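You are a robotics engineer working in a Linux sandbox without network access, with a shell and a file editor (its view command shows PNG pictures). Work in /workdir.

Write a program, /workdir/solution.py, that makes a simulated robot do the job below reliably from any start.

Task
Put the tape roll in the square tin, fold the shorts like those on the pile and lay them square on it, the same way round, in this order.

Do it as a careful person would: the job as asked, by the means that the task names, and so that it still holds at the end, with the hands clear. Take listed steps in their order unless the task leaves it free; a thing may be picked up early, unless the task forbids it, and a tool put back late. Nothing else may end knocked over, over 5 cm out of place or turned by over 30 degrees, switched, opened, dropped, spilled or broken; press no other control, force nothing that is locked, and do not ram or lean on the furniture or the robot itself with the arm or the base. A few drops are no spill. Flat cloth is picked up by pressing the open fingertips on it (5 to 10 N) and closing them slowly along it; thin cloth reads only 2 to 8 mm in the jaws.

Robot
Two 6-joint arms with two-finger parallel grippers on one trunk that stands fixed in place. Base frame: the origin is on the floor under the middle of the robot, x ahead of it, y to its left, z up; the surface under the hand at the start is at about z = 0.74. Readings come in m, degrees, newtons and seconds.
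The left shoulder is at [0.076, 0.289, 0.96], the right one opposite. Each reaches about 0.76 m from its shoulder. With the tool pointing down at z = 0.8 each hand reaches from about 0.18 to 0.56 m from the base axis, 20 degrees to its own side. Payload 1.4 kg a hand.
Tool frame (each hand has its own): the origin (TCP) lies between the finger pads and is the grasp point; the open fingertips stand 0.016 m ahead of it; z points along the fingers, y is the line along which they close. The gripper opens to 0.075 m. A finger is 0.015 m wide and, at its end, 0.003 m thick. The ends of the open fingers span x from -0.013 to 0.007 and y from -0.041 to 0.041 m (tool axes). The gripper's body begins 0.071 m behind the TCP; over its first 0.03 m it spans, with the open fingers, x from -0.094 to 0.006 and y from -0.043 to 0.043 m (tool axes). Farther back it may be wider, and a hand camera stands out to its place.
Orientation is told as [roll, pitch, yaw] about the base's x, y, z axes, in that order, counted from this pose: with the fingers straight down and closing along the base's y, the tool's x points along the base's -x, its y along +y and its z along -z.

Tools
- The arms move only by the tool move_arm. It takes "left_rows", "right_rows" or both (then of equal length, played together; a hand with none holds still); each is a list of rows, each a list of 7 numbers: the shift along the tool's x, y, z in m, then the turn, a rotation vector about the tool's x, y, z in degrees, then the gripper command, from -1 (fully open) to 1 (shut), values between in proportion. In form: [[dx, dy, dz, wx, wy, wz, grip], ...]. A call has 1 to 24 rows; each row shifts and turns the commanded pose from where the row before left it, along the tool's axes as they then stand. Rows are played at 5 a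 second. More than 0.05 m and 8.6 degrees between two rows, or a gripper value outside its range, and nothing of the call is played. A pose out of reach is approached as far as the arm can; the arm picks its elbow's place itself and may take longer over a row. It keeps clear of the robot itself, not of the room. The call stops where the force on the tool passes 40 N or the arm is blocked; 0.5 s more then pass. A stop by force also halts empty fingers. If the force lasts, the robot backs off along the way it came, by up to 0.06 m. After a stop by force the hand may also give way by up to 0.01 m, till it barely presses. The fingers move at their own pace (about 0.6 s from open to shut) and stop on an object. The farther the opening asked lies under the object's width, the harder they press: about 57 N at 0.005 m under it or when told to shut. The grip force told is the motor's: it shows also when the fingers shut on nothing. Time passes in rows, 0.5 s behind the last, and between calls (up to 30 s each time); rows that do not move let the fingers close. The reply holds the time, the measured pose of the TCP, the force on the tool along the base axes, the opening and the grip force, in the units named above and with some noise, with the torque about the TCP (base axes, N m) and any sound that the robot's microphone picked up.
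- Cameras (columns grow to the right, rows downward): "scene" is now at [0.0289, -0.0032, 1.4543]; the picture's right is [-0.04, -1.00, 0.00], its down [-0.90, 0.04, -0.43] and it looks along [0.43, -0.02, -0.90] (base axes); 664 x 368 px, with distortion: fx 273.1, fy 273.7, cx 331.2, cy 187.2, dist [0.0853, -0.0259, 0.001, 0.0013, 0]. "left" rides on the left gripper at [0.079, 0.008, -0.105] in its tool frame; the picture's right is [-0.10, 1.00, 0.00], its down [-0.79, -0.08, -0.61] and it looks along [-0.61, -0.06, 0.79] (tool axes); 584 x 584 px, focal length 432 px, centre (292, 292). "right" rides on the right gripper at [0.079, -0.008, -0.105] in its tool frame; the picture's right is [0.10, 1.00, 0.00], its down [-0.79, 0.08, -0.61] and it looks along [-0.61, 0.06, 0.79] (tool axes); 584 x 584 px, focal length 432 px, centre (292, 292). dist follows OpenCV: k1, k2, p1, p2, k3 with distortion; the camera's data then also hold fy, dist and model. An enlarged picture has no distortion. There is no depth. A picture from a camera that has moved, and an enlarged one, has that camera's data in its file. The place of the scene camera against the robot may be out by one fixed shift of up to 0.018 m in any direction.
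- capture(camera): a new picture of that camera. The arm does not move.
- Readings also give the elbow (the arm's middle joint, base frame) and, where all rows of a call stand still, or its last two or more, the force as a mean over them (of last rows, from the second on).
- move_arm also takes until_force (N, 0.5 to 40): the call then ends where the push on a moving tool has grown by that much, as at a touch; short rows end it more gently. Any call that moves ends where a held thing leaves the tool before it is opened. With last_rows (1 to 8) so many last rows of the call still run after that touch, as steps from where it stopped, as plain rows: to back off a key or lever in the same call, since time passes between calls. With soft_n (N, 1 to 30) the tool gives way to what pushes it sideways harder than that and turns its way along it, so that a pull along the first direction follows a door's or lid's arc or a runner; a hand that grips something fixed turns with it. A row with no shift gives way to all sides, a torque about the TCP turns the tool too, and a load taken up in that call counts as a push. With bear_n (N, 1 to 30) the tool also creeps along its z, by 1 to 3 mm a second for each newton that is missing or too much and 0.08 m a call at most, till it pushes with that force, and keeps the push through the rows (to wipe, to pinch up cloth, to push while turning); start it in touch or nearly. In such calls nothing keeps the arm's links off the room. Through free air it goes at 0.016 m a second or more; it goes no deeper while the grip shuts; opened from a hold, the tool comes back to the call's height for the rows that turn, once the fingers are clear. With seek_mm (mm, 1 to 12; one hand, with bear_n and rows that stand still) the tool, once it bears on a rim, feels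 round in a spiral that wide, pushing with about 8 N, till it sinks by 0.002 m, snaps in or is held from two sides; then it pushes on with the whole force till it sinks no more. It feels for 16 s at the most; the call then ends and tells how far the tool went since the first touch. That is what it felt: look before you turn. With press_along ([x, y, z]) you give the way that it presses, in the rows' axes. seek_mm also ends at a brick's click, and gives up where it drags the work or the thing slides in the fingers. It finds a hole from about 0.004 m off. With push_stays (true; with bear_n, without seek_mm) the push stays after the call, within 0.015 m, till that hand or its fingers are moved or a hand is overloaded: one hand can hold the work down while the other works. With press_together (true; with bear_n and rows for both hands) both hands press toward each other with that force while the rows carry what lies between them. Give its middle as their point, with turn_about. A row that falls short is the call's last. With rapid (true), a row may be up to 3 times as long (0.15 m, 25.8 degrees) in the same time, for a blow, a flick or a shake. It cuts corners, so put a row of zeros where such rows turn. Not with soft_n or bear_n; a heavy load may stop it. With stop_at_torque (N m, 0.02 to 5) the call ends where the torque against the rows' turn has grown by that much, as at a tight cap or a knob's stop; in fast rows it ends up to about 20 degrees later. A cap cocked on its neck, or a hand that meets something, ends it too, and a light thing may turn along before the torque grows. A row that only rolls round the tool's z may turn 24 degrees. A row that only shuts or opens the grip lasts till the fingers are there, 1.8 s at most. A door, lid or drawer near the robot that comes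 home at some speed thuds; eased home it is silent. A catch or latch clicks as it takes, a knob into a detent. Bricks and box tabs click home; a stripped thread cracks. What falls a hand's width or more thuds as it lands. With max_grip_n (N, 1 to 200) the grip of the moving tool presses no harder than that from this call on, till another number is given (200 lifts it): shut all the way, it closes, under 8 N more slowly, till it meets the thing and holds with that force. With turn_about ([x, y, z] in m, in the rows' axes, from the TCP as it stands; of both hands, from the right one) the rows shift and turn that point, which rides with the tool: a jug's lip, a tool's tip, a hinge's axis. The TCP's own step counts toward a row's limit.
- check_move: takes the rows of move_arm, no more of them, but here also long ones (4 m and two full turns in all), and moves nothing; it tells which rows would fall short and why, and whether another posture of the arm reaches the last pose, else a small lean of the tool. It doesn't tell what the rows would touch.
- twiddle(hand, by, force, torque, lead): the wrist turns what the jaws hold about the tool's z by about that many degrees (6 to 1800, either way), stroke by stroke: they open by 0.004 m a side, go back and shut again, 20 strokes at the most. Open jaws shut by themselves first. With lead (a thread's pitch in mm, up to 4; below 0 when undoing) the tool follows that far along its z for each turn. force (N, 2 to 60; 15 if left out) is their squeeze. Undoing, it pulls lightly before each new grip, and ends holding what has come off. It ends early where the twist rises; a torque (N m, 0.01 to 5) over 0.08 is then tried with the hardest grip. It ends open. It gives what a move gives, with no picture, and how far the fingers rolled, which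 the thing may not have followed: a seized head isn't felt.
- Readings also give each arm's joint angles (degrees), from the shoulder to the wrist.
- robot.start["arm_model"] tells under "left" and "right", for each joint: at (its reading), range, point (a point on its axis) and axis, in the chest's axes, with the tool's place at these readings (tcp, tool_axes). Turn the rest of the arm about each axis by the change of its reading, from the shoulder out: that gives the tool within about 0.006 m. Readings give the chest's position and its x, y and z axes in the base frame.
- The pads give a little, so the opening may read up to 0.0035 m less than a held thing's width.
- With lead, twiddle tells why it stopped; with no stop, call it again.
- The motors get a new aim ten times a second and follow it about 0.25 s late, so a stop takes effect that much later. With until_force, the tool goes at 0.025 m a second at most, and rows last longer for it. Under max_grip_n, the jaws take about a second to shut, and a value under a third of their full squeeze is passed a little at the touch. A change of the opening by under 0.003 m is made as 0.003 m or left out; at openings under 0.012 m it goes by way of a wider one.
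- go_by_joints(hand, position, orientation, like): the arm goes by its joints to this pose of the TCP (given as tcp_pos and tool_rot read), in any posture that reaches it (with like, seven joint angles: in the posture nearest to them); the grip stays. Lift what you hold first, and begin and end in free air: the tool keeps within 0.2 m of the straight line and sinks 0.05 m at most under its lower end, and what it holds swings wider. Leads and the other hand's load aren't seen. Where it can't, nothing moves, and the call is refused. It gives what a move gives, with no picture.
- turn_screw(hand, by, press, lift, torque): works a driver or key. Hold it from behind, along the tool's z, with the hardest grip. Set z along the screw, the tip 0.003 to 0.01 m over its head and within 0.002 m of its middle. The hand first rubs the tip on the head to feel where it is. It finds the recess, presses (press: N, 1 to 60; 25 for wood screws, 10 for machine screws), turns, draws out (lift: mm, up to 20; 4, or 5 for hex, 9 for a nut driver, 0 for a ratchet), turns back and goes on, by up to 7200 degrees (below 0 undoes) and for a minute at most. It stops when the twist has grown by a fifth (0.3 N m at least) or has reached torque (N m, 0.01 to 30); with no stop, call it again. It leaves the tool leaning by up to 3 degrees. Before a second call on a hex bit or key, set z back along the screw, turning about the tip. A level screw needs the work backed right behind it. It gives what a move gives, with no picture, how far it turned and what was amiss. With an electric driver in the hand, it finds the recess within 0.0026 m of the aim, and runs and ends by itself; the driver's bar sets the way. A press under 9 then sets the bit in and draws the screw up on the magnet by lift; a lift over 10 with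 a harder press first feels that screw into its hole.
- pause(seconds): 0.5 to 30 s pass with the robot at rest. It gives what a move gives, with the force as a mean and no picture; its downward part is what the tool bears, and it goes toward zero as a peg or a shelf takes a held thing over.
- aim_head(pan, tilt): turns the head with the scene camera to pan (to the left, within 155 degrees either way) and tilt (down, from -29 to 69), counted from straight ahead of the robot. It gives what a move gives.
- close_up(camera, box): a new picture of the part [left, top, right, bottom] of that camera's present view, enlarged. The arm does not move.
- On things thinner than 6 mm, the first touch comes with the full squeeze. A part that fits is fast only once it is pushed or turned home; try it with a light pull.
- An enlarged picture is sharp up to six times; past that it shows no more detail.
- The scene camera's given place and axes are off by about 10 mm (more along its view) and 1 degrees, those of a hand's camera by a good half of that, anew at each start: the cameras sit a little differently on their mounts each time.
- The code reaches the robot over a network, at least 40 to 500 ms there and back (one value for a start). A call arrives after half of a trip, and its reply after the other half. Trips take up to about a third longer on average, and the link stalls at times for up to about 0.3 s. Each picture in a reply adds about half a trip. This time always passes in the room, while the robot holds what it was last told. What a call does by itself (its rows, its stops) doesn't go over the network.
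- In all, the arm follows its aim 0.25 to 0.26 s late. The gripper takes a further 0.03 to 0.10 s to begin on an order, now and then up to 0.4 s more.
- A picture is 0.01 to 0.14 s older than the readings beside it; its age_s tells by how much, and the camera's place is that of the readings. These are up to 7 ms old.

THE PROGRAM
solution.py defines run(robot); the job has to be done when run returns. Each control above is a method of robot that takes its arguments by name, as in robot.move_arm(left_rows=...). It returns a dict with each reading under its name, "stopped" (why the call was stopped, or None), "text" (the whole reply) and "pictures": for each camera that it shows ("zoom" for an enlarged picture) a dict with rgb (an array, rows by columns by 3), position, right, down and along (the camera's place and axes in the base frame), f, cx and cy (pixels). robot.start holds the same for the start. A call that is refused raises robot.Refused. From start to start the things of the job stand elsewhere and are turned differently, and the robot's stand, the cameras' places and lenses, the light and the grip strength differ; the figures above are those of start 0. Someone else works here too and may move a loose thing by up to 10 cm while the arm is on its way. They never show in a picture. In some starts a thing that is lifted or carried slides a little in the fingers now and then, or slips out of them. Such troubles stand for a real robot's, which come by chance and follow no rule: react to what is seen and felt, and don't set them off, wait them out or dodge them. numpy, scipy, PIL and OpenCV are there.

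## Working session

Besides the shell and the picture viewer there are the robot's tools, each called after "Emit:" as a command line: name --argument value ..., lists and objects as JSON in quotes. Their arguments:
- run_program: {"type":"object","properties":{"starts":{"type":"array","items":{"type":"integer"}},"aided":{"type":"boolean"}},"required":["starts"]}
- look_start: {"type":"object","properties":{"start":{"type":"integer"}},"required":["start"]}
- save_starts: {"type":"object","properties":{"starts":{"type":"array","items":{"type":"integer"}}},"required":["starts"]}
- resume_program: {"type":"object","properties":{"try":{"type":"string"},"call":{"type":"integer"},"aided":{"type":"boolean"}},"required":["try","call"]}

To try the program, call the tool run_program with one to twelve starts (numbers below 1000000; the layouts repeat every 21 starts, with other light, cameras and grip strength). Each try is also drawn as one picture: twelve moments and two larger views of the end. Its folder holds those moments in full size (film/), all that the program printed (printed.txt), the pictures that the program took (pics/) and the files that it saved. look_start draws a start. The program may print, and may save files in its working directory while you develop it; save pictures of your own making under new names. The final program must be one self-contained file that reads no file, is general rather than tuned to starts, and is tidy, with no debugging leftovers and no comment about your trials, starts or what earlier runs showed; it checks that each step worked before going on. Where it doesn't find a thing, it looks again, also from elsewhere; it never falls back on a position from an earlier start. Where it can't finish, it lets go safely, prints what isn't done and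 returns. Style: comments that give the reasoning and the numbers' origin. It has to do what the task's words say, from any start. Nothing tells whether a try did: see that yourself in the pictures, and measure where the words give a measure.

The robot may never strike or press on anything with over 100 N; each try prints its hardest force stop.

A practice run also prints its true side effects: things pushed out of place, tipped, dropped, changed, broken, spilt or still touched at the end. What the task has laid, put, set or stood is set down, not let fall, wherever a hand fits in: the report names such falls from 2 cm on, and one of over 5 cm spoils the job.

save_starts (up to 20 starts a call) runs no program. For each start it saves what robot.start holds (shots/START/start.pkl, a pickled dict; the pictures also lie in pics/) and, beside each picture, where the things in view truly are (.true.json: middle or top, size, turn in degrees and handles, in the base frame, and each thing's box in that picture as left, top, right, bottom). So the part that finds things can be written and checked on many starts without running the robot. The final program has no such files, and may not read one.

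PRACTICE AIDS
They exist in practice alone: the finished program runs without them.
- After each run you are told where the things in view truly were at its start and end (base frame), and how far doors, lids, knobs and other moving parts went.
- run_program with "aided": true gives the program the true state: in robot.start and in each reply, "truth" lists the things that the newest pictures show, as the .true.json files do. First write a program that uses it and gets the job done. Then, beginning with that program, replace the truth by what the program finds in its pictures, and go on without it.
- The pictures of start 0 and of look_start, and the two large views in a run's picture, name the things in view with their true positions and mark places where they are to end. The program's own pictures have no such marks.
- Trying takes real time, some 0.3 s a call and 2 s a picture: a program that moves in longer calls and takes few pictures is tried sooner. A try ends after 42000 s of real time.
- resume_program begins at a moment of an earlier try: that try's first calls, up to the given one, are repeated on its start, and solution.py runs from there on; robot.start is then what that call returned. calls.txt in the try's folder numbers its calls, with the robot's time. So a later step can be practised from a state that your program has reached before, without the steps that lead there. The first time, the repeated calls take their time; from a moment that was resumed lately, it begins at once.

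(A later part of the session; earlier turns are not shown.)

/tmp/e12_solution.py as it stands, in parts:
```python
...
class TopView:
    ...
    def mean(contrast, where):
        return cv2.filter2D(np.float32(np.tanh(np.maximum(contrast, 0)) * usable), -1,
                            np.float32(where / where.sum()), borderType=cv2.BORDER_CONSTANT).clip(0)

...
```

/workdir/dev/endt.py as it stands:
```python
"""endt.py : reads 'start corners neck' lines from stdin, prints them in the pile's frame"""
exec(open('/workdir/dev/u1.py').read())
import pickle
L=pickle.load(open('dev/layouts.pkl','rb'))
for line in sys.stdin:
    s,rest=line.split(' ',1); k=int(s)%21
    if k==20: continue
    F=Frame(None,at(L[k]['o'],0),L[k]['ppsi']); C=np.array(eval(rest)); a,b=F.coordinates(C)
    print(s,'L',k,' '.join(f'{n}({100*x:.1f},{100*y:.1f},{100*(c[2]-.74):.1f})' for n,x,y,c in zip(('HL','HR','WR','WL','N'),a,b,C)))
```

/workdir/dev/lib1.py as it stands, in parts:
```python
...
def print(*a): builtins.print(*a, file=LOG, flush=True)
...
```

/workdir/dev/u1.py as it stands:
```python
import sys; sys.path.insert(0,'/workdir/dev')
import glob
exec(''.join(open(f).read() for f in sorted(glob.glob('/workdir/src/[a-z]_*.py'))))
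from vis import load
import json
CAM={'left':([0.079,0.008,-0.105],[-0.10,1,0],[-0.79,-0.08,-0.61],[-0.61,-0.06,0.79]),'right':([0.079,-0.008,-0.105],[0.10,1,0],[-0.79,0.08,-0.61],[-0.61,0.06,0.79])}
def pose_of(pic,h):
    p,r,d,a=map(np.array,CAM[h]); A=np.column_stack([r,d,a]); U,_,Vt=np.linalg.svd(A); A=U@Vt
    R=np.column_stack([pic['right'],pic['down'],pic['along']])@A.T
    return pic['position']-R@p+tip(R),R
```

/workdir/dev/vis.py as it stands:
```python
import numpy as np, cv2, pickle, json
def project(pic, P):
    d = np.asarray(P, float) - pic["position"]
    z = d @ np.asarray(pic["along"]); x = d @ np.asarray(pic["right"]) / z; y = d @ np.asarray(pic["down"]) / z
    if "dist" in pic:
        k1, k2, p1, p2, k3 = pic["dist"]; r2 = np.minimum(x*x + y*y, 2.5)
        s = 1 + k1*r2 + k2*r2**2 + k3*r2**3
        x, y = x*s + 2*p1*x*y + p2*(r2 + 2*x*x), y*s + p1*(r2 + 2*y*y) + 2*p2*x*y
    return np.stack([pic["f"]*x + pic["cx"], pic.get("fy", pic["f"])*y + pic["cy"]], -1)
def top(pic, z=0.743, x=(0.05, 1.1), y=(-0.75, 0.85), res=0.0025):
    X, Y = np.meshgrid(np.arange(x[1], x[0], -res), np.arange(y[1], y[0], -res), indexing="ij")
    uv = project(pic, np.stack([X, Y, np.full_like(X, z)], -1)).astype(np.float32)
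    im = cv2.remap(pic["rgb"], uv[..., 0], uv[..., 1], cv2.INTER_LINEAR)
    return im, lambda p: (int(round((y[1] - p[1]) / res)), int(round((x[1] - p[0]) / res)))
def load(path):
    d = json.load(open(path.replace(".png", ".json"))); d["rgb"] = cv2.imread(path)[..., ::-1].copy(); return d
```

Emit:
run_program --starts '[338,339,340,341,345,346,347,351,352,353,354,356]'

```text
start 338: the program ran to its end; ended at 160 s after 94 calls; force stops 0; side effects: none; picture: runs/091_start338/film.png
truly, at the start (base frame, m): tape roll middle [0.365, -0.108, 0.749], turned -81.0 degrees; tin top [0.263, -0.305, 0.744], turned -103.0 degrees; blue work shorts middle [0.507, 0.214, 0.743], its own corners (two of the hem, then the upper outer ends) [[0.345, 0.576, 0.747], [0.205, -0.043, 0.746], [0.699, -0.033, 0.747], [0.785, 0.351, 0.751]], the middle of its top edge [0.743, 0.161, 0.742], 100% lying open; square tin middle [0.263, -0.305, 0.755], turned -103.0 degrees; folded work shorts middle [0.55, -0.284, 0.764], turned -90.0 degrees; folded work shorts middle [0.546, -0.289, 0.748], turned -93.0 degrees
truly, at the end (base frame, m): tape roll middle [0.26, -0.313, 0.753], turned -115.0 degrees; tin top [0.263, -0.305, 0.744], turned -103.0 degrees; blue work shorts middle [0.528, -0.269, 0.781], its own corners (two of the hem, then the upper outer ends) [[0.597, -0.433, 0.773], [0.602, -0.458, 0.783], [0.686, -0.32, 0.777], [0.663, -0.307, 0.794]], the middle of its top edge [0.665, -0.127, 0.784], 32% lying open; front end shield middle [0.24, -0.864, 0.754], turned -103.0 degrees; square tin middle [0.263, -0.305, 0.755], turned -103.0 degrees; blue fan middle [0.375, -0.856, 0.748], turned -103.0 degrees; wound fan stator middle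 [0.215, -0.975, 0.763], turned -103.0 degrees

start 339: the program ran to its end; ended at 141 s after 87 calls; force stops 0; side effects: none; picture: runs/091_start339/film.png
truly, at the start (base frame, m): tape roll middle [0.3, -0.24, 0.749], turned 80.0 degrees; tin top [0.298, -0.38, 0.744], turned -93.0 degrees; blue work shorts middle [0.451, 0.173, 0.743], its own corners (two of the hem, then the upper outer ends) [[0.231, 0.503, 0.747], [0.197, -0.131, 0.746], [0.682, -0.038, 0.747], [0.703, 0.354, 0.751]], the middle of its top edge [0.693, 0.16, 0.742], 100% lying open; square tin middle [0.298, -0.38, 0.755], turned -93.0 degrees; folded work shorts middle [0.597, -0.317, 0.764], turned -87.0 degrees; folded work shorts middle [0.592, -0.326, 0.748], turned -89.0 degrees
truly, at the end (base frame, m): tape roll middle [0.305, -0.379, 0.753], turned 60.0 degrees; tin top [0.298, -0.379, 0.744], turned -93.0 degrees; blue work shorts middle [0.579, -0.308, 0.781], its own corners (two of the hem, then the upper outer ends) [[0.654, -0.476, 0.764], [0.672, -0.483, 0.781], [0.735, -0.351, 0.776], [0.715, -0.354, 0.788]], the middle of its top edge [0.712, -0.165, 0.792], 31% lying open; square tin middle [0.298, -0.379, 0.755], turned -93.0 degrees

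start 340: the program ran to its end; ended at 135 s after 90 calls; force stops 0; side effects: none; picture: runs/091_start340/film.png
truly, at the start (base frame, m): tape roll middle [0.391, -0.119, 0.749], turned 75.0 degrees; tin top [0.367, -0.285, 0.744], turned -93.0 degrees; blue work shorts middle [0.524, 0.266, 0.743], its own corners (two of the hem, then the upper outer ends) [[0.306, 0.597, 0.747], [0.267, -0.036, 0.746], [0.753, 0.053, 0.747], [0.777, 0.446, 0.751]], the middle of its top edge [0.766, 0.251, 0.742], 100% lying open; square tin middle [0.367, -0.285, 0.755], turned -93.0 degrees
truly, at the end (base frame, m): tape roll middle [0.363, -0.284, 0.753], turned 84.0 degrees; tin top [0.367, -0.285, 0.744], turned -93.0 degrees; blue work shorts middle [0.658, -0.194, 0.781], its own corners (two of the hem, then the upper outer ends) [[0.695, -0.364, 0.774], [0.698, -0.377, 0.786], [0.789, -0.304, 0.774], [0.775, -0.283, 0.794]], the middle of its top edge [0.835, -0.112, 0.783], 31% lying open

start 341: the program ran to its end; ended at 136 s after 88 calls; force stops 0; side effects: none; picture: runs/091_start341/film.png
truly, at the start (base frame, m): tape roll middle [0.34, -0.171, 0.749], turned -3.0 degrees; tin top [0.303, -0.283, 0.744], turned -93.0 degrees; blue work shorts middle [0.451, 0.271, 0.743], its own corners (two of the hem, then the upper outer ends) [[0.228, 0.599, 0.747], [0.199, -0.035, 0.746], [0.683, 0.062, 0.747], [0.701, 0.454, 0.751]], the middle of its top edge [0.693, 0.26, 0.742], 100% lying open; square tin middle [0.303, -0.283, 0.755], turned -93.0 degrees; front end shield middle [0.378, -0.837, 0.754], turned -93.0 degrees; blue fan middle [0.509, -0.806, 0.748], turned -93.0 degrees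; folded work shorts middle [0.58, -0.226, 0.764], turned -104.0 degrees; folded work shorts middle [0.576, -0.228, 0.748], turned -107.0 degrees
truly, at the end (base frame, m): tape roll middle [0.304, -0.296, 0.753], turned -43.0 degrees; tin top [0.303, -0.283, 0.744], turned -93.0 degrees; blue work shorts middle [0.568, -0.204, 0.781], its own corners (two of the hem, then the upper outer ends) [[0.608, -0.378, 0.771], [0.63, -0.385, 0.783], [0.699, -0.302, 0.775], [0.682, -0.288, 0.792]], the middle of its top edge [0.735, -0.109, 0.784], 31% lying open; front end shield middle [0.378, -0.837, 0.754], turned -93.0 degrees; square tin middle [0.303, -0.283, 0.755], turned -93.0 degrees

start 345: the program ran to its end; ended at 182 s after 103 calls; force stops 0; side effects: none; picture: runs/091_start345/film.png
truly, at the start (base frame, m): tape roll middle [0.24, -0.218, 0.749], turned -34.0 degrees; tin top [0.25, -0.324, 0.744], turned -3.0 degrees; blue work shorts middle [0.425, 0.165, 0.743], its own corners (two of the hem, then the upper outer ends) [[0.2, 0.491, 0.747], [0.174, -0.143, 0.746], [0.658, -0.043, 0.747], [0.673, 0.35, 0.751]], the middle of its top edge [0.666, 0.155, 0.742], 100% lying open; square tin middle [0.25, -0.324, 0.755], turned -3.0 degrees; folded work shorts middle [0.508, -0.34, 0.764], turned -79.0 degrees; folded work shorts middle [0.504, -0.345, 0.748], turned -81.0 degrees
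truly, at the end (base frame, m): tape roll middle [0.247, -0.326, 0.753], turned -76.0 degrees; tin top [0.25, -0.324, 0.744], turned -3.0 degrees; blue work shorts middle [0.49, -0.329, 0.781], its own corners (two of the hem, then the upper outer ends) [[0.567, -0.495, 0.77], [0.605, -0.481, 0.779], [0.652, -0.37, 0.774], [0.641, -0.345, 0.79]], the middle of its top edge [0.614, -0.174, 0.778], 33% lying open; square tin middle [0.25, -0.324, 0.755], turned -3.0 degrees

start 346: the program ran to its end; ended at 136 s after 92 calls; force stops 0; side effects: none; picture: runs/091_start346/film.png
truly, at the start (base frame, m): tape roll middle [0.368, -0.15, 0.749], turned -148.0 degrees; tin top [0.363, -0.29, 0.744], turned -92.0 degrees; blue work shorts middle [0.509, 0.264, 0.743], its own corners (two of the hem, then the upper outer ends) [[0.284, 0.591, 0.747], [0.258, -0.043, 0.746], [0.742, 0.056, 0.747], [0.757, 0.449, 0.751]], the middle of its top edge [0.75, 0.254, 0.742], 100% lying open; square tin middle [0.363, -0.29, 0.755], turned -92.0 degrees; folded work shorts middle [0.617, -0.246, 0.764], turned -84.0 degrees; folded work shorts middle [0.612, -0.254, 0.748], turned -86.0 degrees
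truly, at the end (base frame, m): tape roll middle [0.364, -0.289, 0.753], turned 146.0 degrees; tin top [0.363, -0.29, 0.744], turned -92.0 degrees; blue work shorts middle [0.598, -0.231, 0.782], its own corners (two of the hem, then the upper outer ends) [[0.69, -0.382, 0.775], [0.701, -0.378, 0.791], [0.757, -0.283, 0.777], [0.734, -0.286, 0.792]], the middle of its top edge [0.736, -0.1, 0.795], 30% lying open; square tin middle [0.363, -0.29, 0.755], turned -92.0 degrees

start 347: the program ran to its end; ended at 153 s after 93 calls; force stops 0; side effects: none; picture: runs/091_start347/film.png
truly, at the start (base frame, m): tape roll middle [0.395, -0.055, 0.749], turned 36.0 degrees; tin top [0.382, -0.251, 0.744], turned -89.0 degrees; blue work shorts middle [0.493, 0.312, 0.743], its own corners (two of the hem, then the upper outer ends) [[0.248, 0.623, 0.747], [0.262, -0.011, 0.746], [0.739, 0.119, 0.747], [0.73, 0.511, 0.751]], the middle of its top edge [0.735, 0.317, 0.742], 100% lying open; square tin middle [0.382, -0.251, 0.755], turned -89.0 degrees; folded work shorts middle [0.623, -0.182, 0.764], turned -78.0 degrees; folded work shorts middle [0.62, -0.189, 0.748], turned -81.0 degrees
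truly, at the end (base frame, m): tape roll middle [0.382, -0.255, 0.753], turned 36.0 degrees; tin top [0.382, -0.251, 0.744], turned -89.0 degrees; blue work shorts middle [0.602, -0.172, 0.782], its own corners (two of the hem, then the upper outer ends) [[0.7, -0.311, 0.774], [0.725, -0.308, 0.777], [0.76, -0.214, 0.773], [0.736, -0.207, 0.801]], the middle of its top edge [0.719, -0.024, 0.787], 31% lying open

start 351: the program ran to its end; ended at 146 s after 85 calls; force stops 0; side effects: none; picture: runs/091_start351/film.png
truly, at the start (base frame, m): tape roll middle [0.337, -0.26, 0.749], turned 36.0 degrees; tin top [0.278, -0.398, 0.744], turned -103.0 degrees; blue work shorts middle [0.525, 0.119, 0.743], its own corners (two of the hem, then the upper outer ends) [[0.366, 0.482, 0.747], [0.221, -0.136, 0.746], [0.715, -0.129, 0.747], [0.804, 0.253, 0.751]], the middle of its top edge [0.761, 0.064, 0.742], 100% lying open; square tin middle [0.278, -0.398, 0.755], turned -103.0 degrees; folded work shorts middle [0.564, -0.389, 0.764], turned -85.0 degrees; folded work shorts middle [0.557, -0.39, 0.748], turned -88.0 degrees
truly, at the end (base frame, m): tape roll middle [0.279, -0.399, 0.753], turned -33.0 degrees; tin top [0.278, -0.398, 0.744], turned -103.0 degrees; blue work shorts middle [0.546, -0.374, 0.781], its own corners (two of the hem, then the upper outer ends) [[0.625, -0.528, 0.773], [0.648, -0.532, 0.782], [0.699, -0.425, 0.776], [0.682, -0.424, 0.789]], the middle of its top edge [0.68, -0.238, 0.793], 31% lying open; square tin middle [0.278, -0.398, 0.755], turned -103.0 degrees

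start 352: the program ran to its end; ended at 138 s after 91 calls; force stops 0; side effects: none; picture: runs/091_start352/film.png
truly, at the start (base frame, m): tape roll middle [0.304, -0.264, 0.749], turned 5.0 degrees; tin top [0.284, -0.401, 0.744], turned -94.0 degrees; blue work shorts middle [0.449, 0.148, 0.743], its own corners (two of the hem, then the upper outer ends) [[0.236, 0.483, 0.747], [0.188, -0.15, 0.746], [0.675, -0.068, 0.747], [0.704, 0.324, 0.751]], the middle of its top edge [0.69, 0.13, 0.742], 100% lying open; square tin middle [0.284, -0.401, 0.755], turned -94.0 degrees; folded work shorts middle [0.541, -0.319, 0.764], turned -93.0 degrees; folded work shorts middle [0.532, -0.333, 0.748], turned -96.0 degrees
truly, at the end (base frame, m): tape roll middle [0.285, -0.398, 0.753], turned 9.0 degrees; tin top [0.284, -0.401, 0.744], turned -94.0 degrees; blue work shorts middle [0.521, -0.302, 0.781], its own corners (two of the hem, then the upper outer ends) [[0.567, -0.484, 0.771], [0.593, -0.48, 0.779], [0.681, -0.36, 0.775], [0.652, -0.368, 0.787]], the middle of its top edge [0.673, -0.18, 0.794], 32% lying open; square tin middle [0.284, -0.401, 0.755], turned -94.0 degrees

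start 353: the program ran to its end; ended at 164 s after 89 calls; force stops 0; side effects: none; picture: runs/091_start353/film.png
truly, at the start (base frame, m): tape roll middle [0.328, -0.203, 0.749], turned -157.0 degrees; tin top [0.268, -0.323, 0.744], turned -99.0 degrees; blue work shorts middle [0.478, 0.21, 0.743], its own corners (two of the hem, then the upper outer ends) [[0.293, 0.561, 0.747], [0.193, -0.065, 0.746], [0.685, -0.023, 0.747], [0.747, 0.365, 0.751]], the middle of its top edge [0.717, 0.172, 0.742], 100% lying open; square tin middle [0.268, -0.323, 0.755], turned -99.0 degrees; folded work shorts middle [0.573, -0.285, 0.764], turned -89.0 degrees; folded work shorts middle [0.569, -0.292, 0.748], turned -92.0 degrees
truly, at the end (base frame, m): tape roll middle [0.273, -0.321, 0.753], turned -173.0 degrees; tin top [0.268, -0.323, 0.744], turned -99.0 degrees; blue work shorts middle [0.552, -0.269, 0.781], its own corners (two of the hem, then the upper outer ends) [[0.613, -0.443, 0.773], [0.626, -0.442, 0.788], [0.717, -0.318, 0.775], [0.694, -0.317, 0.791]], the middle of its top edge [0.696, -0.131, 0.793], 32% lying open; square tin middle [0.268, -0.323, 0.755], turned -99.0 degrees; front end shield middle [0.281, -0.882, 0.754], turned -99.0 degrees

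start 354: the program ran to its end; ended at 146 s after 95 calls; force stops 0; side effects: none; picture: runs/091_start354/film.png
truly, at the start (base frame, m): tape roll middle [0.376, -0.219, 0.749], turned -78.0 degrees; tin top [0.332, -0.359, 0.744], turned -91.0 degrees; blue work shorts middle [0.466, 0.198, 0.743], its own corners (two of the hem, then the upper outer ends) [[0.235, 0.52, 0.747], [0.222, -0.114, 0.746], [0.704, -0.005, 0.747], [0.711, 0.388, 0.751]], the middle of its top edge [0.708, 0.193, 0.742], 100% lying open; square tin middle [0.332, -0.359, 0.755], turned -91.0 degrees; folded work shorts middle [0.629, -0.282, 0.764], turned -83.0 degrees; folded work shorts middle [0.625, -0.29, 0.748], turned -85.0 degrees
truly, at the end (base frame, m): tape roll middle [0.331, -0.359, 0.753], turned -139.0 degrees; tin top [0.332, -0.359, 0.744], turned -91.0 degrees; blue work shorts middle [0.602, -0.278, 0.781], its own corners (two of the hem, then the upper outer ends) [[0.694, -0.439, 0.765], [0.711, -0.439, 0.777], [0.762, -0.279, 0.774], [0.75, -0.299, 0.784]], the middle of its top edge [0.703, -0.111, 0.794], 32% lying open; square tin middle [0.332, -0.359, 0.755], turned -91.0 degrees

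start 356: the program ran to its end; ended at 128 s after 85 calls; force stops 0; side effects: none; picture: runs/091_start356/film.png
truly, at the start (base frame, m): tape roll middle [0.303, -0.216, 0.749], turned -4.0 degrees; tin top [0.279, -0.384, 0.744], turned -95.0 degrees; blue work shorts middle [0.449, 0.164, 0.743], its own corners (two of the hem, then the upper outer ends) [[0.238, 0.5, 0.747], [0.185, -0.132, 0.746], [0.673, -0.054, 0.747], [0.705, 0.338, 0.751]], the middle of its top edge [0.69, 0.144, 0.742], 100% lying open; square tin middle [0.279, -0.384, 0.755], turned -95.0 degrees; folded work shorts middle [0.55, -0.309, 0.764], turned -92.0 degrees; folded work shorts middle [0.542, -0.321, 0.748], turned -94.0 degrees
truly, at the end (base frame, m): tape roll middle [0.272, -0.382, 0.753], turned -74.0 degrees; tin top [0.279, -0.384, 0.744], turned -95.0 degrees; blue work shorts middle [0.531, -0.293, 0.781], its own corners (two of the hem, then the upper outer ends) [[0.596, -0.448, 0.774], [0.605, -0.471, 0.787], [0.7, -0.333, 0.775], [0.672, -0.341, 0.788]], the middle of its top edge [0.674, -0.153, 0.796], 32% lying open; square tin middle [0.279, -0.384, 0.755], turned -95.0 degrees
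```

```bash
cd /workdir && cat runs/091_start*/printed.txt; cat > /tmp/e91.txt <<'E'
338 [[0.597, -0.433, 0.773], [0.602, -0.458, 0.783], [0.686, -0.32, 0.777], [0.663, -0.307, 0.794],[0.665, -0.127, 0.784]]
339 [[0.654, -0.476, 0.764], [0.672, -0.483, 0.781], [0.735, -0.351, 0.776], [0.715, -0.354, 0.788],[0.712, -0.165, 0.792]]
340 [[0.695, -0.364, 0.774], [0.698, -0.377, 0.786], [0.789, -0.304, 0.774], [0.775, -0.283, 0.794],[0.835, -0.112, 0.783]]
341 [[0.608, -0.378, 0.771], [0.63, -0.385, 0.783], [0.699, -0.302, 0.775], [0.682, -0.288, 0.792],[0.735, -0.109, 0.784]]
345 [[0.567, -0.495, 0.77], [0.605, -0.481, 0.779], [0.652, -0.37, 0.774], [0.641, -0.345, 0.79],[0.614, -0.174, 0.778]]
346 [[0.69, -0.382, 0.775], [0.701, -0.378, 0.791], [0.757, -0.283, 0.777], [0.734, -0.286, 0.792],[0.736, -0.1, 0.795]]
347 [[0.7, -0.311, 0.774], [0.725, -0.308, 0.777], [0.76, -0.214, 0.773], [0.736, -0.207, 0.801],[0.719, -0.024, 0.787]]
351 [[0.625, -0.528, 0.773], [0.648, -0.532, 0.782], [0.699, -0.425, 0.776], [0.682, -0.424, 0.789],[0.68, -0.238, 0.793]]
352 [[0.567, -0.484, 0.771], [0.593, -0.48, 0.779], [0.681, -0.36, 0.775], [0.652, -0.368, 0.787],[0.673, -0.18, 0.794]]
353 [[0.613, -0.443, 0.773], [0.626, -0.442, 0.788], [0.717, -0.318, 0.775], [0.694, -0.317, 0.791],[0.696, -0.131, 0.793]]
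354 [[0.694, -0.439, 0.765], [0.711, -0.439, 0.777], [0.762, -0.279, 0.774], [0.75, -0.299, 0.784],[0.703, -0.111, 0.794]]
356 [[0.596, -0.448, 0.774], [0.605, -0.471, 0.787], [0.7, -0.333, 0.775], [0.672, -0.341, 0.788],[0.674, -0.153, 0.796]]
E
python dev/endt.py < /tmp/e91.txt; cat /tmp/e91.txt >> dev/ends.txt; python dev/piles.py 091 -1 4 0.001
```

```text
338 L 2 HL(17.7,-30.0,3.3) HR(18.2,-32.6,4.3) WR(26.7,-18.8,3.7) WL(24.4,-17.5,5.4) N(24.7,0.5,4.4)
339 L 3 HL(18.0,-31.2,2.4) HR(19.7,-32.0,4.1) WR(26.7,-19.1,3.6) WL(24.7,-19.3,4.8) N(25.4,-0.4,5.2)
340 L 4 HL(19.0,-28.9,3.4) HR(19.6,-30.1,4.6) WR(27.1,-21.1,3.4) WL(25.3,-19.4,5.4) N(27.8,-1.4,4.3)
341 L 5 HL(19.4,-29.4,3.1) HR(21.7,-29.5,4.3) WR(26.3,-19.8,3.5) WL(24.3,-18.8,5.2) N(25.1,-0.2,4.4)
345 L 9 HL(16.2,-31.4,3.0) HR(20.2,-30.7,3.9) WR(27.0,-20.7,3.4) WL(26.4,-18.1,5.0) N(27.0,-0.8,3.8)
346 L 10 HL(18.8,-29.6,3.5) HR(20.0,-29.3,5.1) WR(26.6,-20.6,3.7) WL(24.3,-20.6,5.2) N(26.7,-2.1,5.5)
347 L 11 HL(18.1,-29.2,3.4) HR(20.6,-29.4,3.7) WR(26.0,-20.9,3.3) WL(23.8,-19.7,6.1) N(26.0,-1.5,4.7)
351 L 15 HL(18.0,-29.0,3.3) HR(20.3,-29.5,4.2) WR(26.2,-19.3,3.6) WL(24.5,-19.0,4.9) N(25.8,-0.5,5.3)
352 L 16 HL(16.8,-31.5,3.1) HR(19.3,-31.0,3.9) WR(27.5,-18.5,3.5) WL(24.6,-19.5,4.7) N(25.7,-0.6,5.4)
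353 L 17 HL(16.8,-30.9,3.3) HR(18.1,-30.8,4.8) WR(27.4,-18.6,3.5) WL(25.1,-18.4,5.1) N(25.7,0.1,5.3)
354 L 18 HL(17.2,-31.4,2.5) HR(18.9,-31.6,3.7) WR(26.1,-16.4,3.4) WL(24.7,-18.3,4.4) N(22.6,1.0,5.4)
```

View /workdir/m0.png

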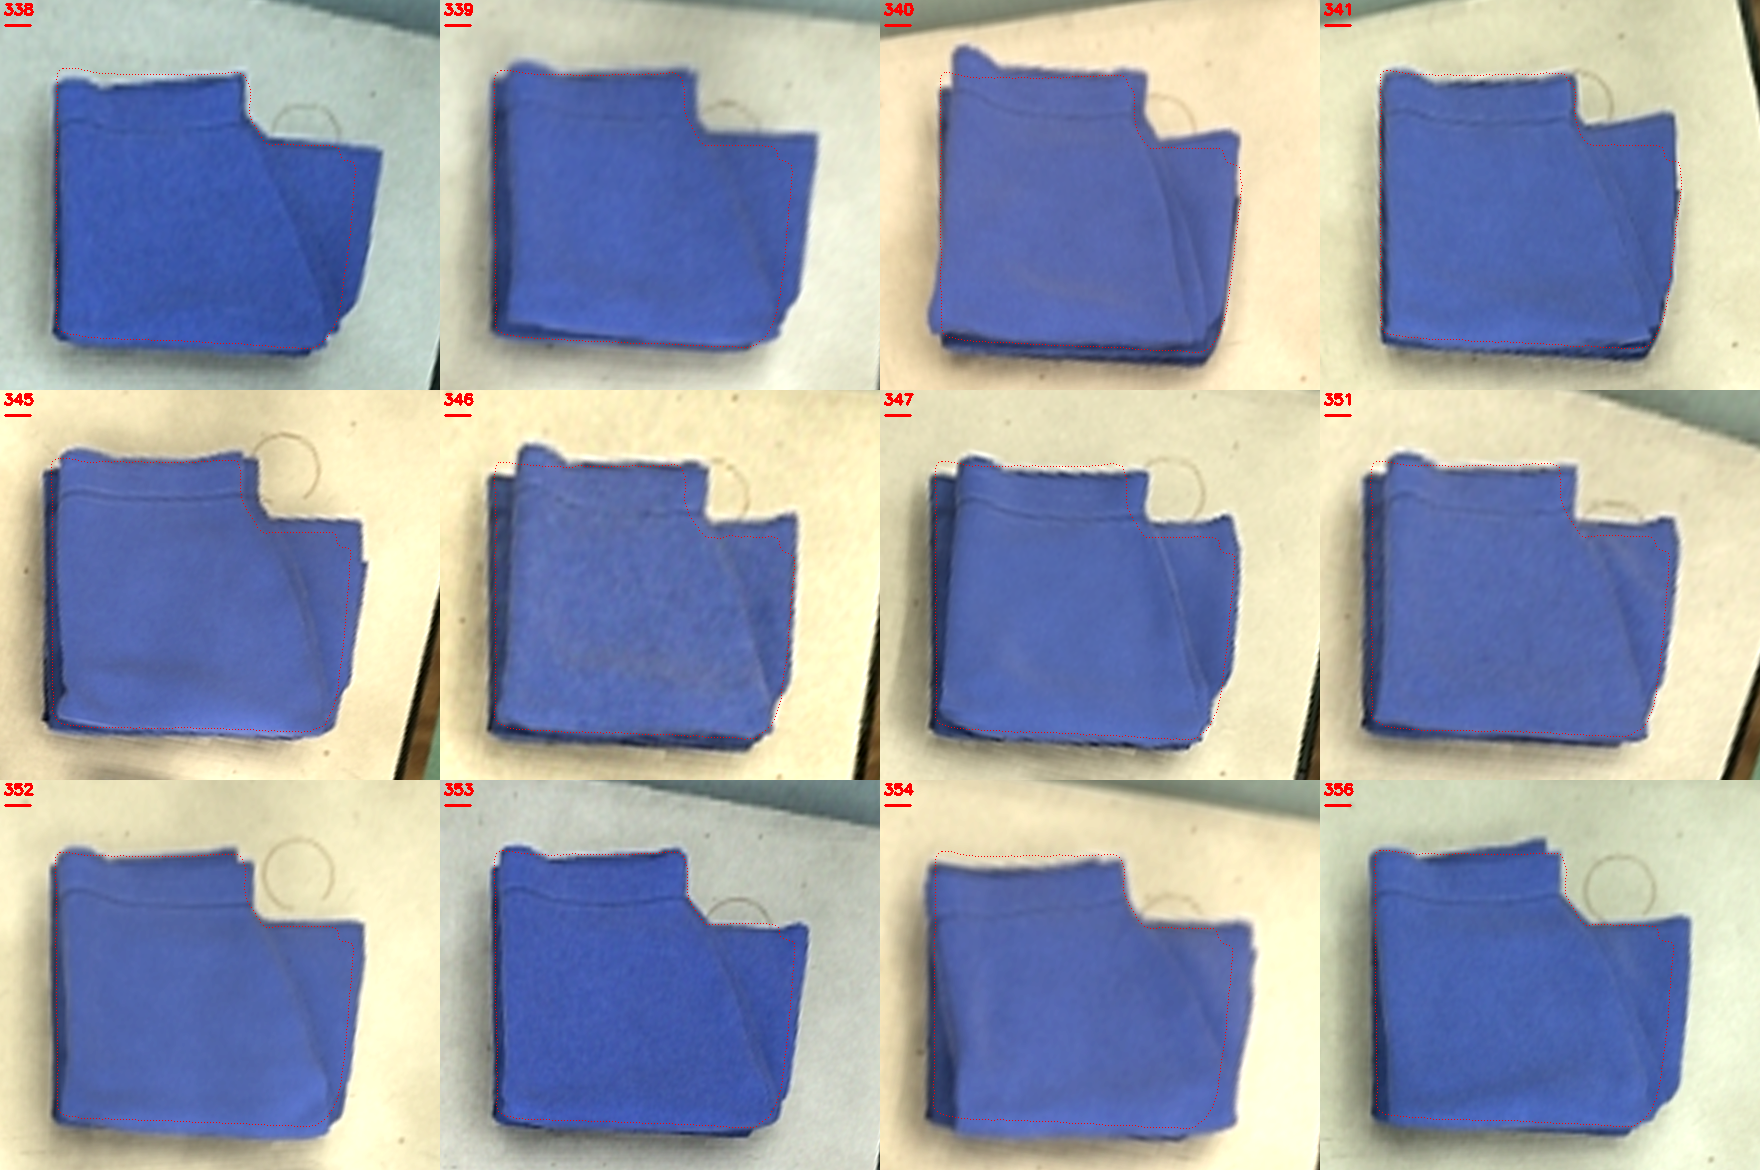

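```bash
cd /workdir && python dev/endt.py < dev/ends.txt > /tmp/all.txt; wc -l /tmp/all.txt; python - <<'E'
import re,numpy as np
rows=[]
for l in open('/tmp/all.txt'):
    s=int(l.split()[0]); P=np.array(re.findall(r'\(([-\d.]+),([-\d.]+),([-\d.]+)\)',l),float)
    rows.append((s,s%21,P[:2,1].min(),P[4,1],P[2:4,1].min(),P[2:,0].max(),P[4,0]))
A=np.array(rows)
for r in sorted(rows,key=lambda r:r[1]): print(r[0],'L',r[1],'hem %.1f N %.1f W %.1f far %.1f Nu %.1f width %.1f'%(*r[2:],max(r[3]+.3,0.2)-r[2]))
print(A[:,2:].mean(0),A[:,2:].std(0))
E
cat dev/rect.py | head -40
```

```text
68 /tmp/all.txt
294 L 0 hem -31.4 N 1.6 W -17.7 far 27.0 Nu 23.8 width 33.3
315 L 0 hem -33.0 N 2.4 W -16.6 far 27.1 Nu 23.5 width 35.7
336 L 0 hem -32.3 N 0.6 W -18.5 far 27.6 Nu 25.7 width 33.2
295 L 1 hem -29.0 N -1.4 W -20.1 far 26.7 Nu 26.1 width 29.2
316 L 1 hem -30.2 N -0.3 W -19.1 far 26.5 Nu 25.7 width 30.4
337 L 1 hem -30.4 N -4.3 W -22.8 far 26.9 Nu 26.9 width 30.6
296 L 2 hem -31.4 N 0.3 W -18.8 far 27.7 Nu 25.1 width 32.0
317 L 2 hem -32.1 N -0.9 W -20.5 far 26.4 Nu 25.6 width 32.3
338 L 2 hem -32.6 N 0.5 W -18.8 far 26.7 Nu 24.7 width 33.4
297 L 3 hem -30.6 N -0.3 W -19.4 far 26.5 Nu 25.4 width 30.8
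318 L 3 hem -30.1 N -1.1 W -20.5 far 27.2 Nu 27.2 width 30.3
339 L 3 hem -32.0 N -0.4 W -19.3 far 26.7 Nu 25.4 width 32.2
298 L 4 hem -30.4 N 0.6 W -18.3 far 27.9 Nu 26.1 width 31.3
319 L 4 hem -30.7 N -0.1 W -19.0 far 28.0 Nu 25.7 width 30.9
340 L 4 hem -30.1 N -1.4 W -21.1 far 27.8 Nu 27.8 width 30.3
299 L 5 hem -29.6 N 0.2 W -18.5 far 27.4 Nu 26.1 width 30.1
320 L 5 hem -30.8 N -1.2 W -19.8 far 27.3 Nu 25.7 width 31.0
341 L 5 hem -29.5 N -0.2 W -19.8 far 26.3 Nu 25.1 width 29.7
300 L 6 hem -28.4 N -1.2 W -19.8 far 28.5 Nu 28.3 width 28.6
321 L 6 hem -30.0 N 1.3 W -17.6 far 29.2 Nu 25.4 width 31.6
342 L 6 hem -30.0 N -0.6 W -19.2 far 28.5 Nu 26.4 width 30.2
301 L 7 hem -31.6 N 2.2 W -17.0 far 27.2 Nu 25.1 width 34.1
322 L 7 hem -29.7 N 0.3 W -19.1 far 25.9 Nu 25.9 width 30.3
343 L 7 hem -29.3 N -0.3 W -19.5 far 27.2 Nu 27.2 width 29.5
302 L 8 hem -30.9 N -2.6 W -21.6 far 28.0 Nu 28.0 width 31.1
323 L 8 hem -31.1 N -0.4 W -19.7 far 26.3 Nu 26.2 width 31.3
344 L 8 hem -32.2 N 1.1 W -18.5 far 26.5 Nu 25.8 width 33.6
303 L 9 hem -30.7 N -1.3 W -21.2 far 27.5 Nu 27.5 width 30.9
324 L 9 hem -31.4 N -0.0 W -19.8 far 25.8 Nu 25.8 width 31.7
345 L 9 hem -31.4 N -0.8 W -20.7 far 27.0 Nu 27.0 width 31.6
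304 L 10 hem -30.5 N -1.4 W -19.7 far 26.6 Nu 25.6 width 30.7
325 L 10 hem -31.0 N -0.7 W -19.6 far 26.5 Nu 25.8 width 31.2
346 L 10 hem -29.6 N -2.1 W -20.6 far 26.7 Nu 26.7 width 29.8
284 L 11 hem -30.1 N -2.1 W -20.0 far 26.5 Nu 26.3 width 30.3
305 L 11 hem -29.6 N -1.1 W -20.0 far 27.2 Nu 25.8 width 29.8
326 L 11 hem -31.7 N 1.0 W -17.9 far 26.5 Nu 23.9 width 33.0
347 L 11 hem -29.4 N -1.5 W -20.9 far 26.0 Nu 26.0 width 29.6
285 L 12 hem -29.8 N -1.0 W -20.6 far 25.8 Nu 25.8 width 30.0
306 L 12 hem -29.0 N -0.5 W -20.1 far 25.8 Nu 25.8 width 29.2
327 L 12 hem -29.2 N -0.8 W -20.1 far 26.0 Nu 25.4 width 29.4
348 L 12 hem -30.9 N -0.7 W -19.7 far 26.0 Nu 25.5 width 31.1
286 L 13 hem -28.4 N 0.0 W -18.8 far 26.7 Nu 25.1 width 28.7
307 L 13 hem -30.2 N -0.8 W -20.0 far 27.0 Nu 25.9 width 30.4
328 L 13 hem -27.8 N -0.9 W -20.0 far 27.2 Nu 25.8 width 28.0
349 L 13 hem -29.1 N -1.5 W -20.4 far 26.9 Nu 26.1 width 29.3
287 L 14 hem -30.2 N -1.5 W -20.6 far 27.8 Nu 26.1 width 30.4
308 L 14 hem -33.4 N 0.2 W -19.4 far 26.2 Nu 24.9 width 33.9
329 L 14 hem -30.4 N -1.7 W -21.2 far 25.9 Nu 25.8 width 30.6
350 L 14 hem -32.9 N 0.2 W -19.3 far 25.2 Nu 24.0 width 33.4
288 L 15 hem -31.1 N -0.4 W -19.8 far 26.6 Nu 25.6 width 31.3
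309 L 15 hem -28.8 N -0.4 W -19.2 far 26.5 Nu 25.6 width 29.0
330 L 15 hem -31.0 N 0.8 W -18.5 far 26.6 Nu 25.5 width 32.1
351 L 15 hem -29.5 N -0.5 W -19.3 far 26.2 Nu 25.8 width 29.7
289 L 16 hem -31.4 N -1.3 W -20.4 far 27.6 Nu 25.6 width 31.6
310 L 16 hem -32.7 N -0.1 W -18.8 far 27.2 Nu 25.7 width 32.9
331 L 16 hem -31.8 N 0.9 W -17.9 far 26.7 Nu 24.1 width 33.0
352 L 16 hem -31.5 N -0.6 W -19.5 far 27.5 Nu 25.7 width 31.7
290 L 17 hem -31.2 N -0.1 W -19.0 far 27.5 Nu 25.3 width 31.4
311 L 17 hem -30.5 N -2.4 W -20.6 far 27.3 Nu 26.8 width 30.7
332 L 17 hem -31.3 N -0.9 W -19.5 far 27.5 Nu 25.3 width 31.5
353 L 17 hem -30.9 N 0.1 W -18.6 far 27.4 Nu 25.7 width 31.3
291 L 18 hem -32.3 N 0.2 W -19.0 far 27.7 Nu 23.9 width 32.8
312 L 18 hem -31.0 N 0.3 W -18.5 far 27.0 Nu 25.2 width 31.6
333 L 18 hem -30.9 N 0.8 W -18.0 far 27.1 Nu 24.8 width 32.0
354 L 18 hem -31.6 N 1.0 W -18.3 far 26.1 Nu 22.6 width 32.9
292 L 19 hem -31.3 N 0.7 W -18.6 far 26.4 Nu 25.1 width 32.3
313 L 19 hem -29.5 N -0.8 W -20.3 far 26.5 Nu 26.5 width 29.7
334 L 19 hem -28.8 N -0.5 W -19.9 far 25.2 Nu 25.2 width 29.0
[-30.63529412  -0.40882353 -19.48382353  26.88823529  25.68382353] [1.19923563 1.11232868 1.08919969 0.75819628 0.9990599 ]
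exec(open('/workdir/dev/u1.py').read())
import pickle
L=pickle.load(open('dev/layouts.pkl','rb'))
for k in range(20):
    best=None
    for f in sorted(glob.glob(f'shots/{k}/**/*.true.json',recursive=True)):
        d=json.load(open(f))
        for t in d['things']:
            if t['name']=='folded work shorts' and t['centre'][2]>0.76: best=t
    if not best: print(k,None); continue
    F=Frame(None,at(L[k]['o'],0),L[k]['ppsi'])
    print(k,np.round(F.coordinates(np.array(best['centre'])),3),round(best['yaw']+90-L[k]['ppsi'],1),best['size'])
```

```bash
cd /workdir && cat dev/drylib.py; cat dev/u1.py | head -30; python - <<'E'
import pickle
L=pickle.load(open('dev/layouts.pkl','rb')); print(L[0])
E
head -30 dev/w8.py
```

```text
"""dry run of solution.py with a perfect robot and faked hand vision"""
import sys, json, pickle, glob, numpy as np, cv2
ns={}; exec(compile(open('solution.py').read(),'solution.py','exec'),ns)
from scipy.spatial.transform import Rotation as Rot
def balls(h,p,R):
    g=ns; q,_=g['joints'](h,p+g['tip'](R),R); out,ac=g['axes'](q[0]); up,fo,li=(g['rot'](ac,-r)@out for r in (90-q[1],103.76-q[1]-q[2],90-q[1]-q[2]-q[3]))
    S=g['base'](h)+0.02*out; E=S+0.264*up; W=E+0.2522*fo; V=W+0.074*li; t=np.linspace(0,1,8)[:,None]; T=lambda x,z:p+R@[x,0,z]
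    return [(n,a+t*(b-a),r) for n,a,b,r in (('up',S,E,.045),('fore',E,W,.035),('wr',W,V,.04),('j6',V,T(-.044,-.11),.035),('body',T(-.075,-.085),T(-.01,-.085),.025),('cam',T(0,-.1),T(.079,-.105),.015))]
def gap(A,B): return min((round(float(np.linalg.norm(a[:,None]-b,axis=2).min()-r-s),3),n,m) for n,a,r in balls('left',*A) for m,b,s in balls('right',*B))
class Fake:
    class Refused(Exception): pass
    def __init__(s,k):
        s.start=pickle.load(open(f'shots/{k}/start.pkl','rb')); s.start['truth']=json.load(open(f'shots/{k}/pics/000_scene.true.json'))['things']
        s.start['pictures']['scene']=pickle.load(open(f'runs/013_start{k}/data.pkl','rb'))['park','scene']['pic'] if k>7 else pickle.load(open(f'runs/003_start{k+21}/views.pkl','rb'))['scene']['pictures']['scene']
        s.r=dict(s.start,right_finger_force=30); s.t=0; s.n=0; s.bad=[]; s.gaps={}
        s.P={h:(np.array(s.r[h+'_tcp_pos']),Rot.from_euler('xyz',s.r[h+'_tool_rot'],degrees=True).as_matrix()@ns['DOWN']) for h in ('left','right')}
    def move_arm(s,left_rows=None,right_rows=None,rapid=False,**kw):
        k=3 if rapid else 1; s.r=dict(s.r); s.n+=1; tr={h:[s.P[h]]*24 for h in s.P}
        for h,rows in (('left',left_rows),('right',right_rows)):
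            if not rows: continue
            assert len(rows)<=24; p,R=s.P[h]
            for i,r in enumerate(rows):
                assert np.linalg.norm(r[:3])<=0.05*k and np.linalg.norm(r[3:6])<=8.6*k and -1<=r[6]<=1,r
                p=p+R@r[:3]; R=R@Rot.from_rotvec(r[3:6],degrees=True).as_matrix()
                tr[h][i]=(p,R); q,L=ns['joints'](h,p+ns['tip'](R),R)
                if L>0.514 or (abs(q[3:])>[88,88,118]).any():
                    import traceback; s.bad.append((h[0],[f.name for f in traceback.extract_stack() if f.name not in ('g','play','move_arm','run','<module>')][-3:],round(L,3),q[3:].round()))
            s.P[h]=(p,R); s.r[h+'_tcp_pos']=list(p); s.r[h+'_tool_rot']=list(Rot.from_matrix(R@ns['DOWN']).as_euler('xyz',degrees=True)); n=len(rows)
            if kw.get('max_grip_n'): s.tape=kw['max_grip_n']<100
            s.r[h+'_width']=max(0.049 if s.__dict__.get('tape') else 0.014,(1-rows[-1][6])*0.0375)
        import traceback; w='/'.join([f.name for f in traceback.extract_stack() if f.name not in ('g','play','move_arm','run','<module>')][:2])
        s.gaps[w]=min([s.gaps.get(w,(1,))]+[gap(tr['left'][i],tr['right'][i])+(i,n) for i in range(n)])
        s.t+=0.2*n+0.8; s.r['time']=s.t
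        return s.r
    def __getattr__(s,n): return lambda **kw: s.r
J=ns['Job']; ns['fringe']=lambda *a:9; ns['locate']=lambda pic,p,R,g,**k:(p+SH*(not k),R); ns['mount_error']=lambda *a:np.zeros(3); J.centre_over=lambda s,f,w:True; J.side_offset=lambda s,p:0.0; J.check_stack=lambda s,p:s.arms.park()
ft=ns['find_tape']; pt=J.place_tape; pi=J.pinch
def place(s,tin): pt(s,tin); ns['find_tape']=lambda pic,**k: tin[0]
def pinch(s,poses,*a,**k):
    r=pi(s,poses,*a,**k); pic=F.r['pictures']['scene']
    if not F.__dict__.get('half'):
        F.half=True; f=ns['fit_pattern'](max(ns['cloths'](pic,0.003,0.007),key=lambda c:c.area))[0]; pic['rgb']=pic['rgb'].copy()
        cv2.fillPoly(pic['rgb'],[ns['project'](pic,[f.point(a,b) for a,b in ((0.05,0.005),(0.05,0.4),(-0.55,0.4),(-0.55,0.005))]).astype(np.int32)],(150,145,125))
    return r
J.place_tape=place; J.pinch=pinch
if 0:
    SH=np.array(eval(sys.argv[1])); ns['find_tape']=ft; F=Fake(int(k)); ns['run'](F); print(k,'t',round(F.t),'calls',F.n,len(F.bad),{str(b[:2]):b[2:] for b in F.bad} or '',{k:v for k,v in F.gaps.items() if v[0]<0.045} or '')
import sys; sys.path.insert(0,'/workdir/dev')
import glob
exec(''.join(open(f).read() for f in sorted(glob.glob('/workdir/src/[a-z]_*.py'))))
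from vis import load
import json
CAM={'left':([0.079,0.008,-0.105],[-0.10,1,0],[-0.79,-0.08,-0.61],[-0.61,-0.06,0.79]),'right':([0.079,-0.008,-0.105],[0.10,1,0],[-0.79,0.08,-0.61],[-0.61,0.06,0.79])}
def pose_of(pic,h):
    p,r,d,a=map(np.array,CAM[h]); A=np.column_stack([r,d,a]); U,_,Vt=np.linalg.svd(A); A=U@Vt
    R=np.column_stack([pic['right'],pic['down'],pic['along']])@A.T
    return pic['position']-R@p+tip(R),R
{'o': array([ 0.53867203, -0.18027378,  0.        ]), 'ppsi': np.float64(2.6756708330985806), 'hem': array([0.2965, 0.1975, 0.    ]), 'psi': np.float64(-3.11343874805722), 'tape': [0.384, -0.188, 0.749], 'tin': {'name': 'square tin', 'centre': [0.383, -0.368, 0.755], 'size': [0.11, 0.11, 0.03], 'yaw': -93.0, 'tilt': 0, 'foot_top_z': [0.74, 0.77], 'box': [424, 160, 472, 199]}}
import sys,numpy as np
sys.path.insert(0,'dev'); sys.argv=['','034']
from w4 import rows
g=lambda k:np.array([r[k] for r in rows]); F,U,M,E=g('folded'),g('up'),g('mid'),g('end'); al,ar=g('atl')/10,g('atr')/10
ok=(abs(ar[:,1])>5); print(ok.sum())
Y={'HRv-r':E[:,1,1]-ar[:,1],'HLv-r':E[:,0,1]-ar[:,1],'HRu':E[:,1,0],'HLu':E[:,0,0],'hem-l':E[:,:2,1].min(1)-al[:,1],'spacing':al[:,1]-ar[:,1],'N-l':E[:,4,1]-al[:,1],'WRv-r':E[:,2,1]-ar[:,1],'WRu':E[:,2,0],'Nu':E[:,4,0]}
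X={**Y,'upHRu':U[:,1,0],'upHLu':U[:,0,0],'upHRv':U[:,1,1],'upHLv':U[:,0,1],'upWRu':U[:,2,0],'upNu':U[:,4,0],'fHLv':F[:,0,1],'fHLu':F[:,0,0],'wl':g('wmid')[:,0],'wr':g('wmid')[:,1],'dlx':g('dl')[:,0],'drx':g('dr')[:,0],'dly':g('dl')[:,1],'dry':g('dr')[:,1],'dlz':g('dl')[:,2],'drz':g('dr')[:,2],'rlx':g('rl')[:,0],'rly':g('rl')[:,1],'rrx':g('rr')[:,0],'rry':g('rr')[:,1]}
for n,y in Y.items():
    c={k:np.corrcoef(x[ok],y[ok])[0,1] for k,x in X.items() if k!=n}
    print(f'{n} {y[ok].mean():.1f} sd {y[ok].std():.2f}:',' '.join(f'{k}:{v:.2f}' for k,v in sorted(c.items(),key=lambda t:-abs(t[1]))[:9]))
```

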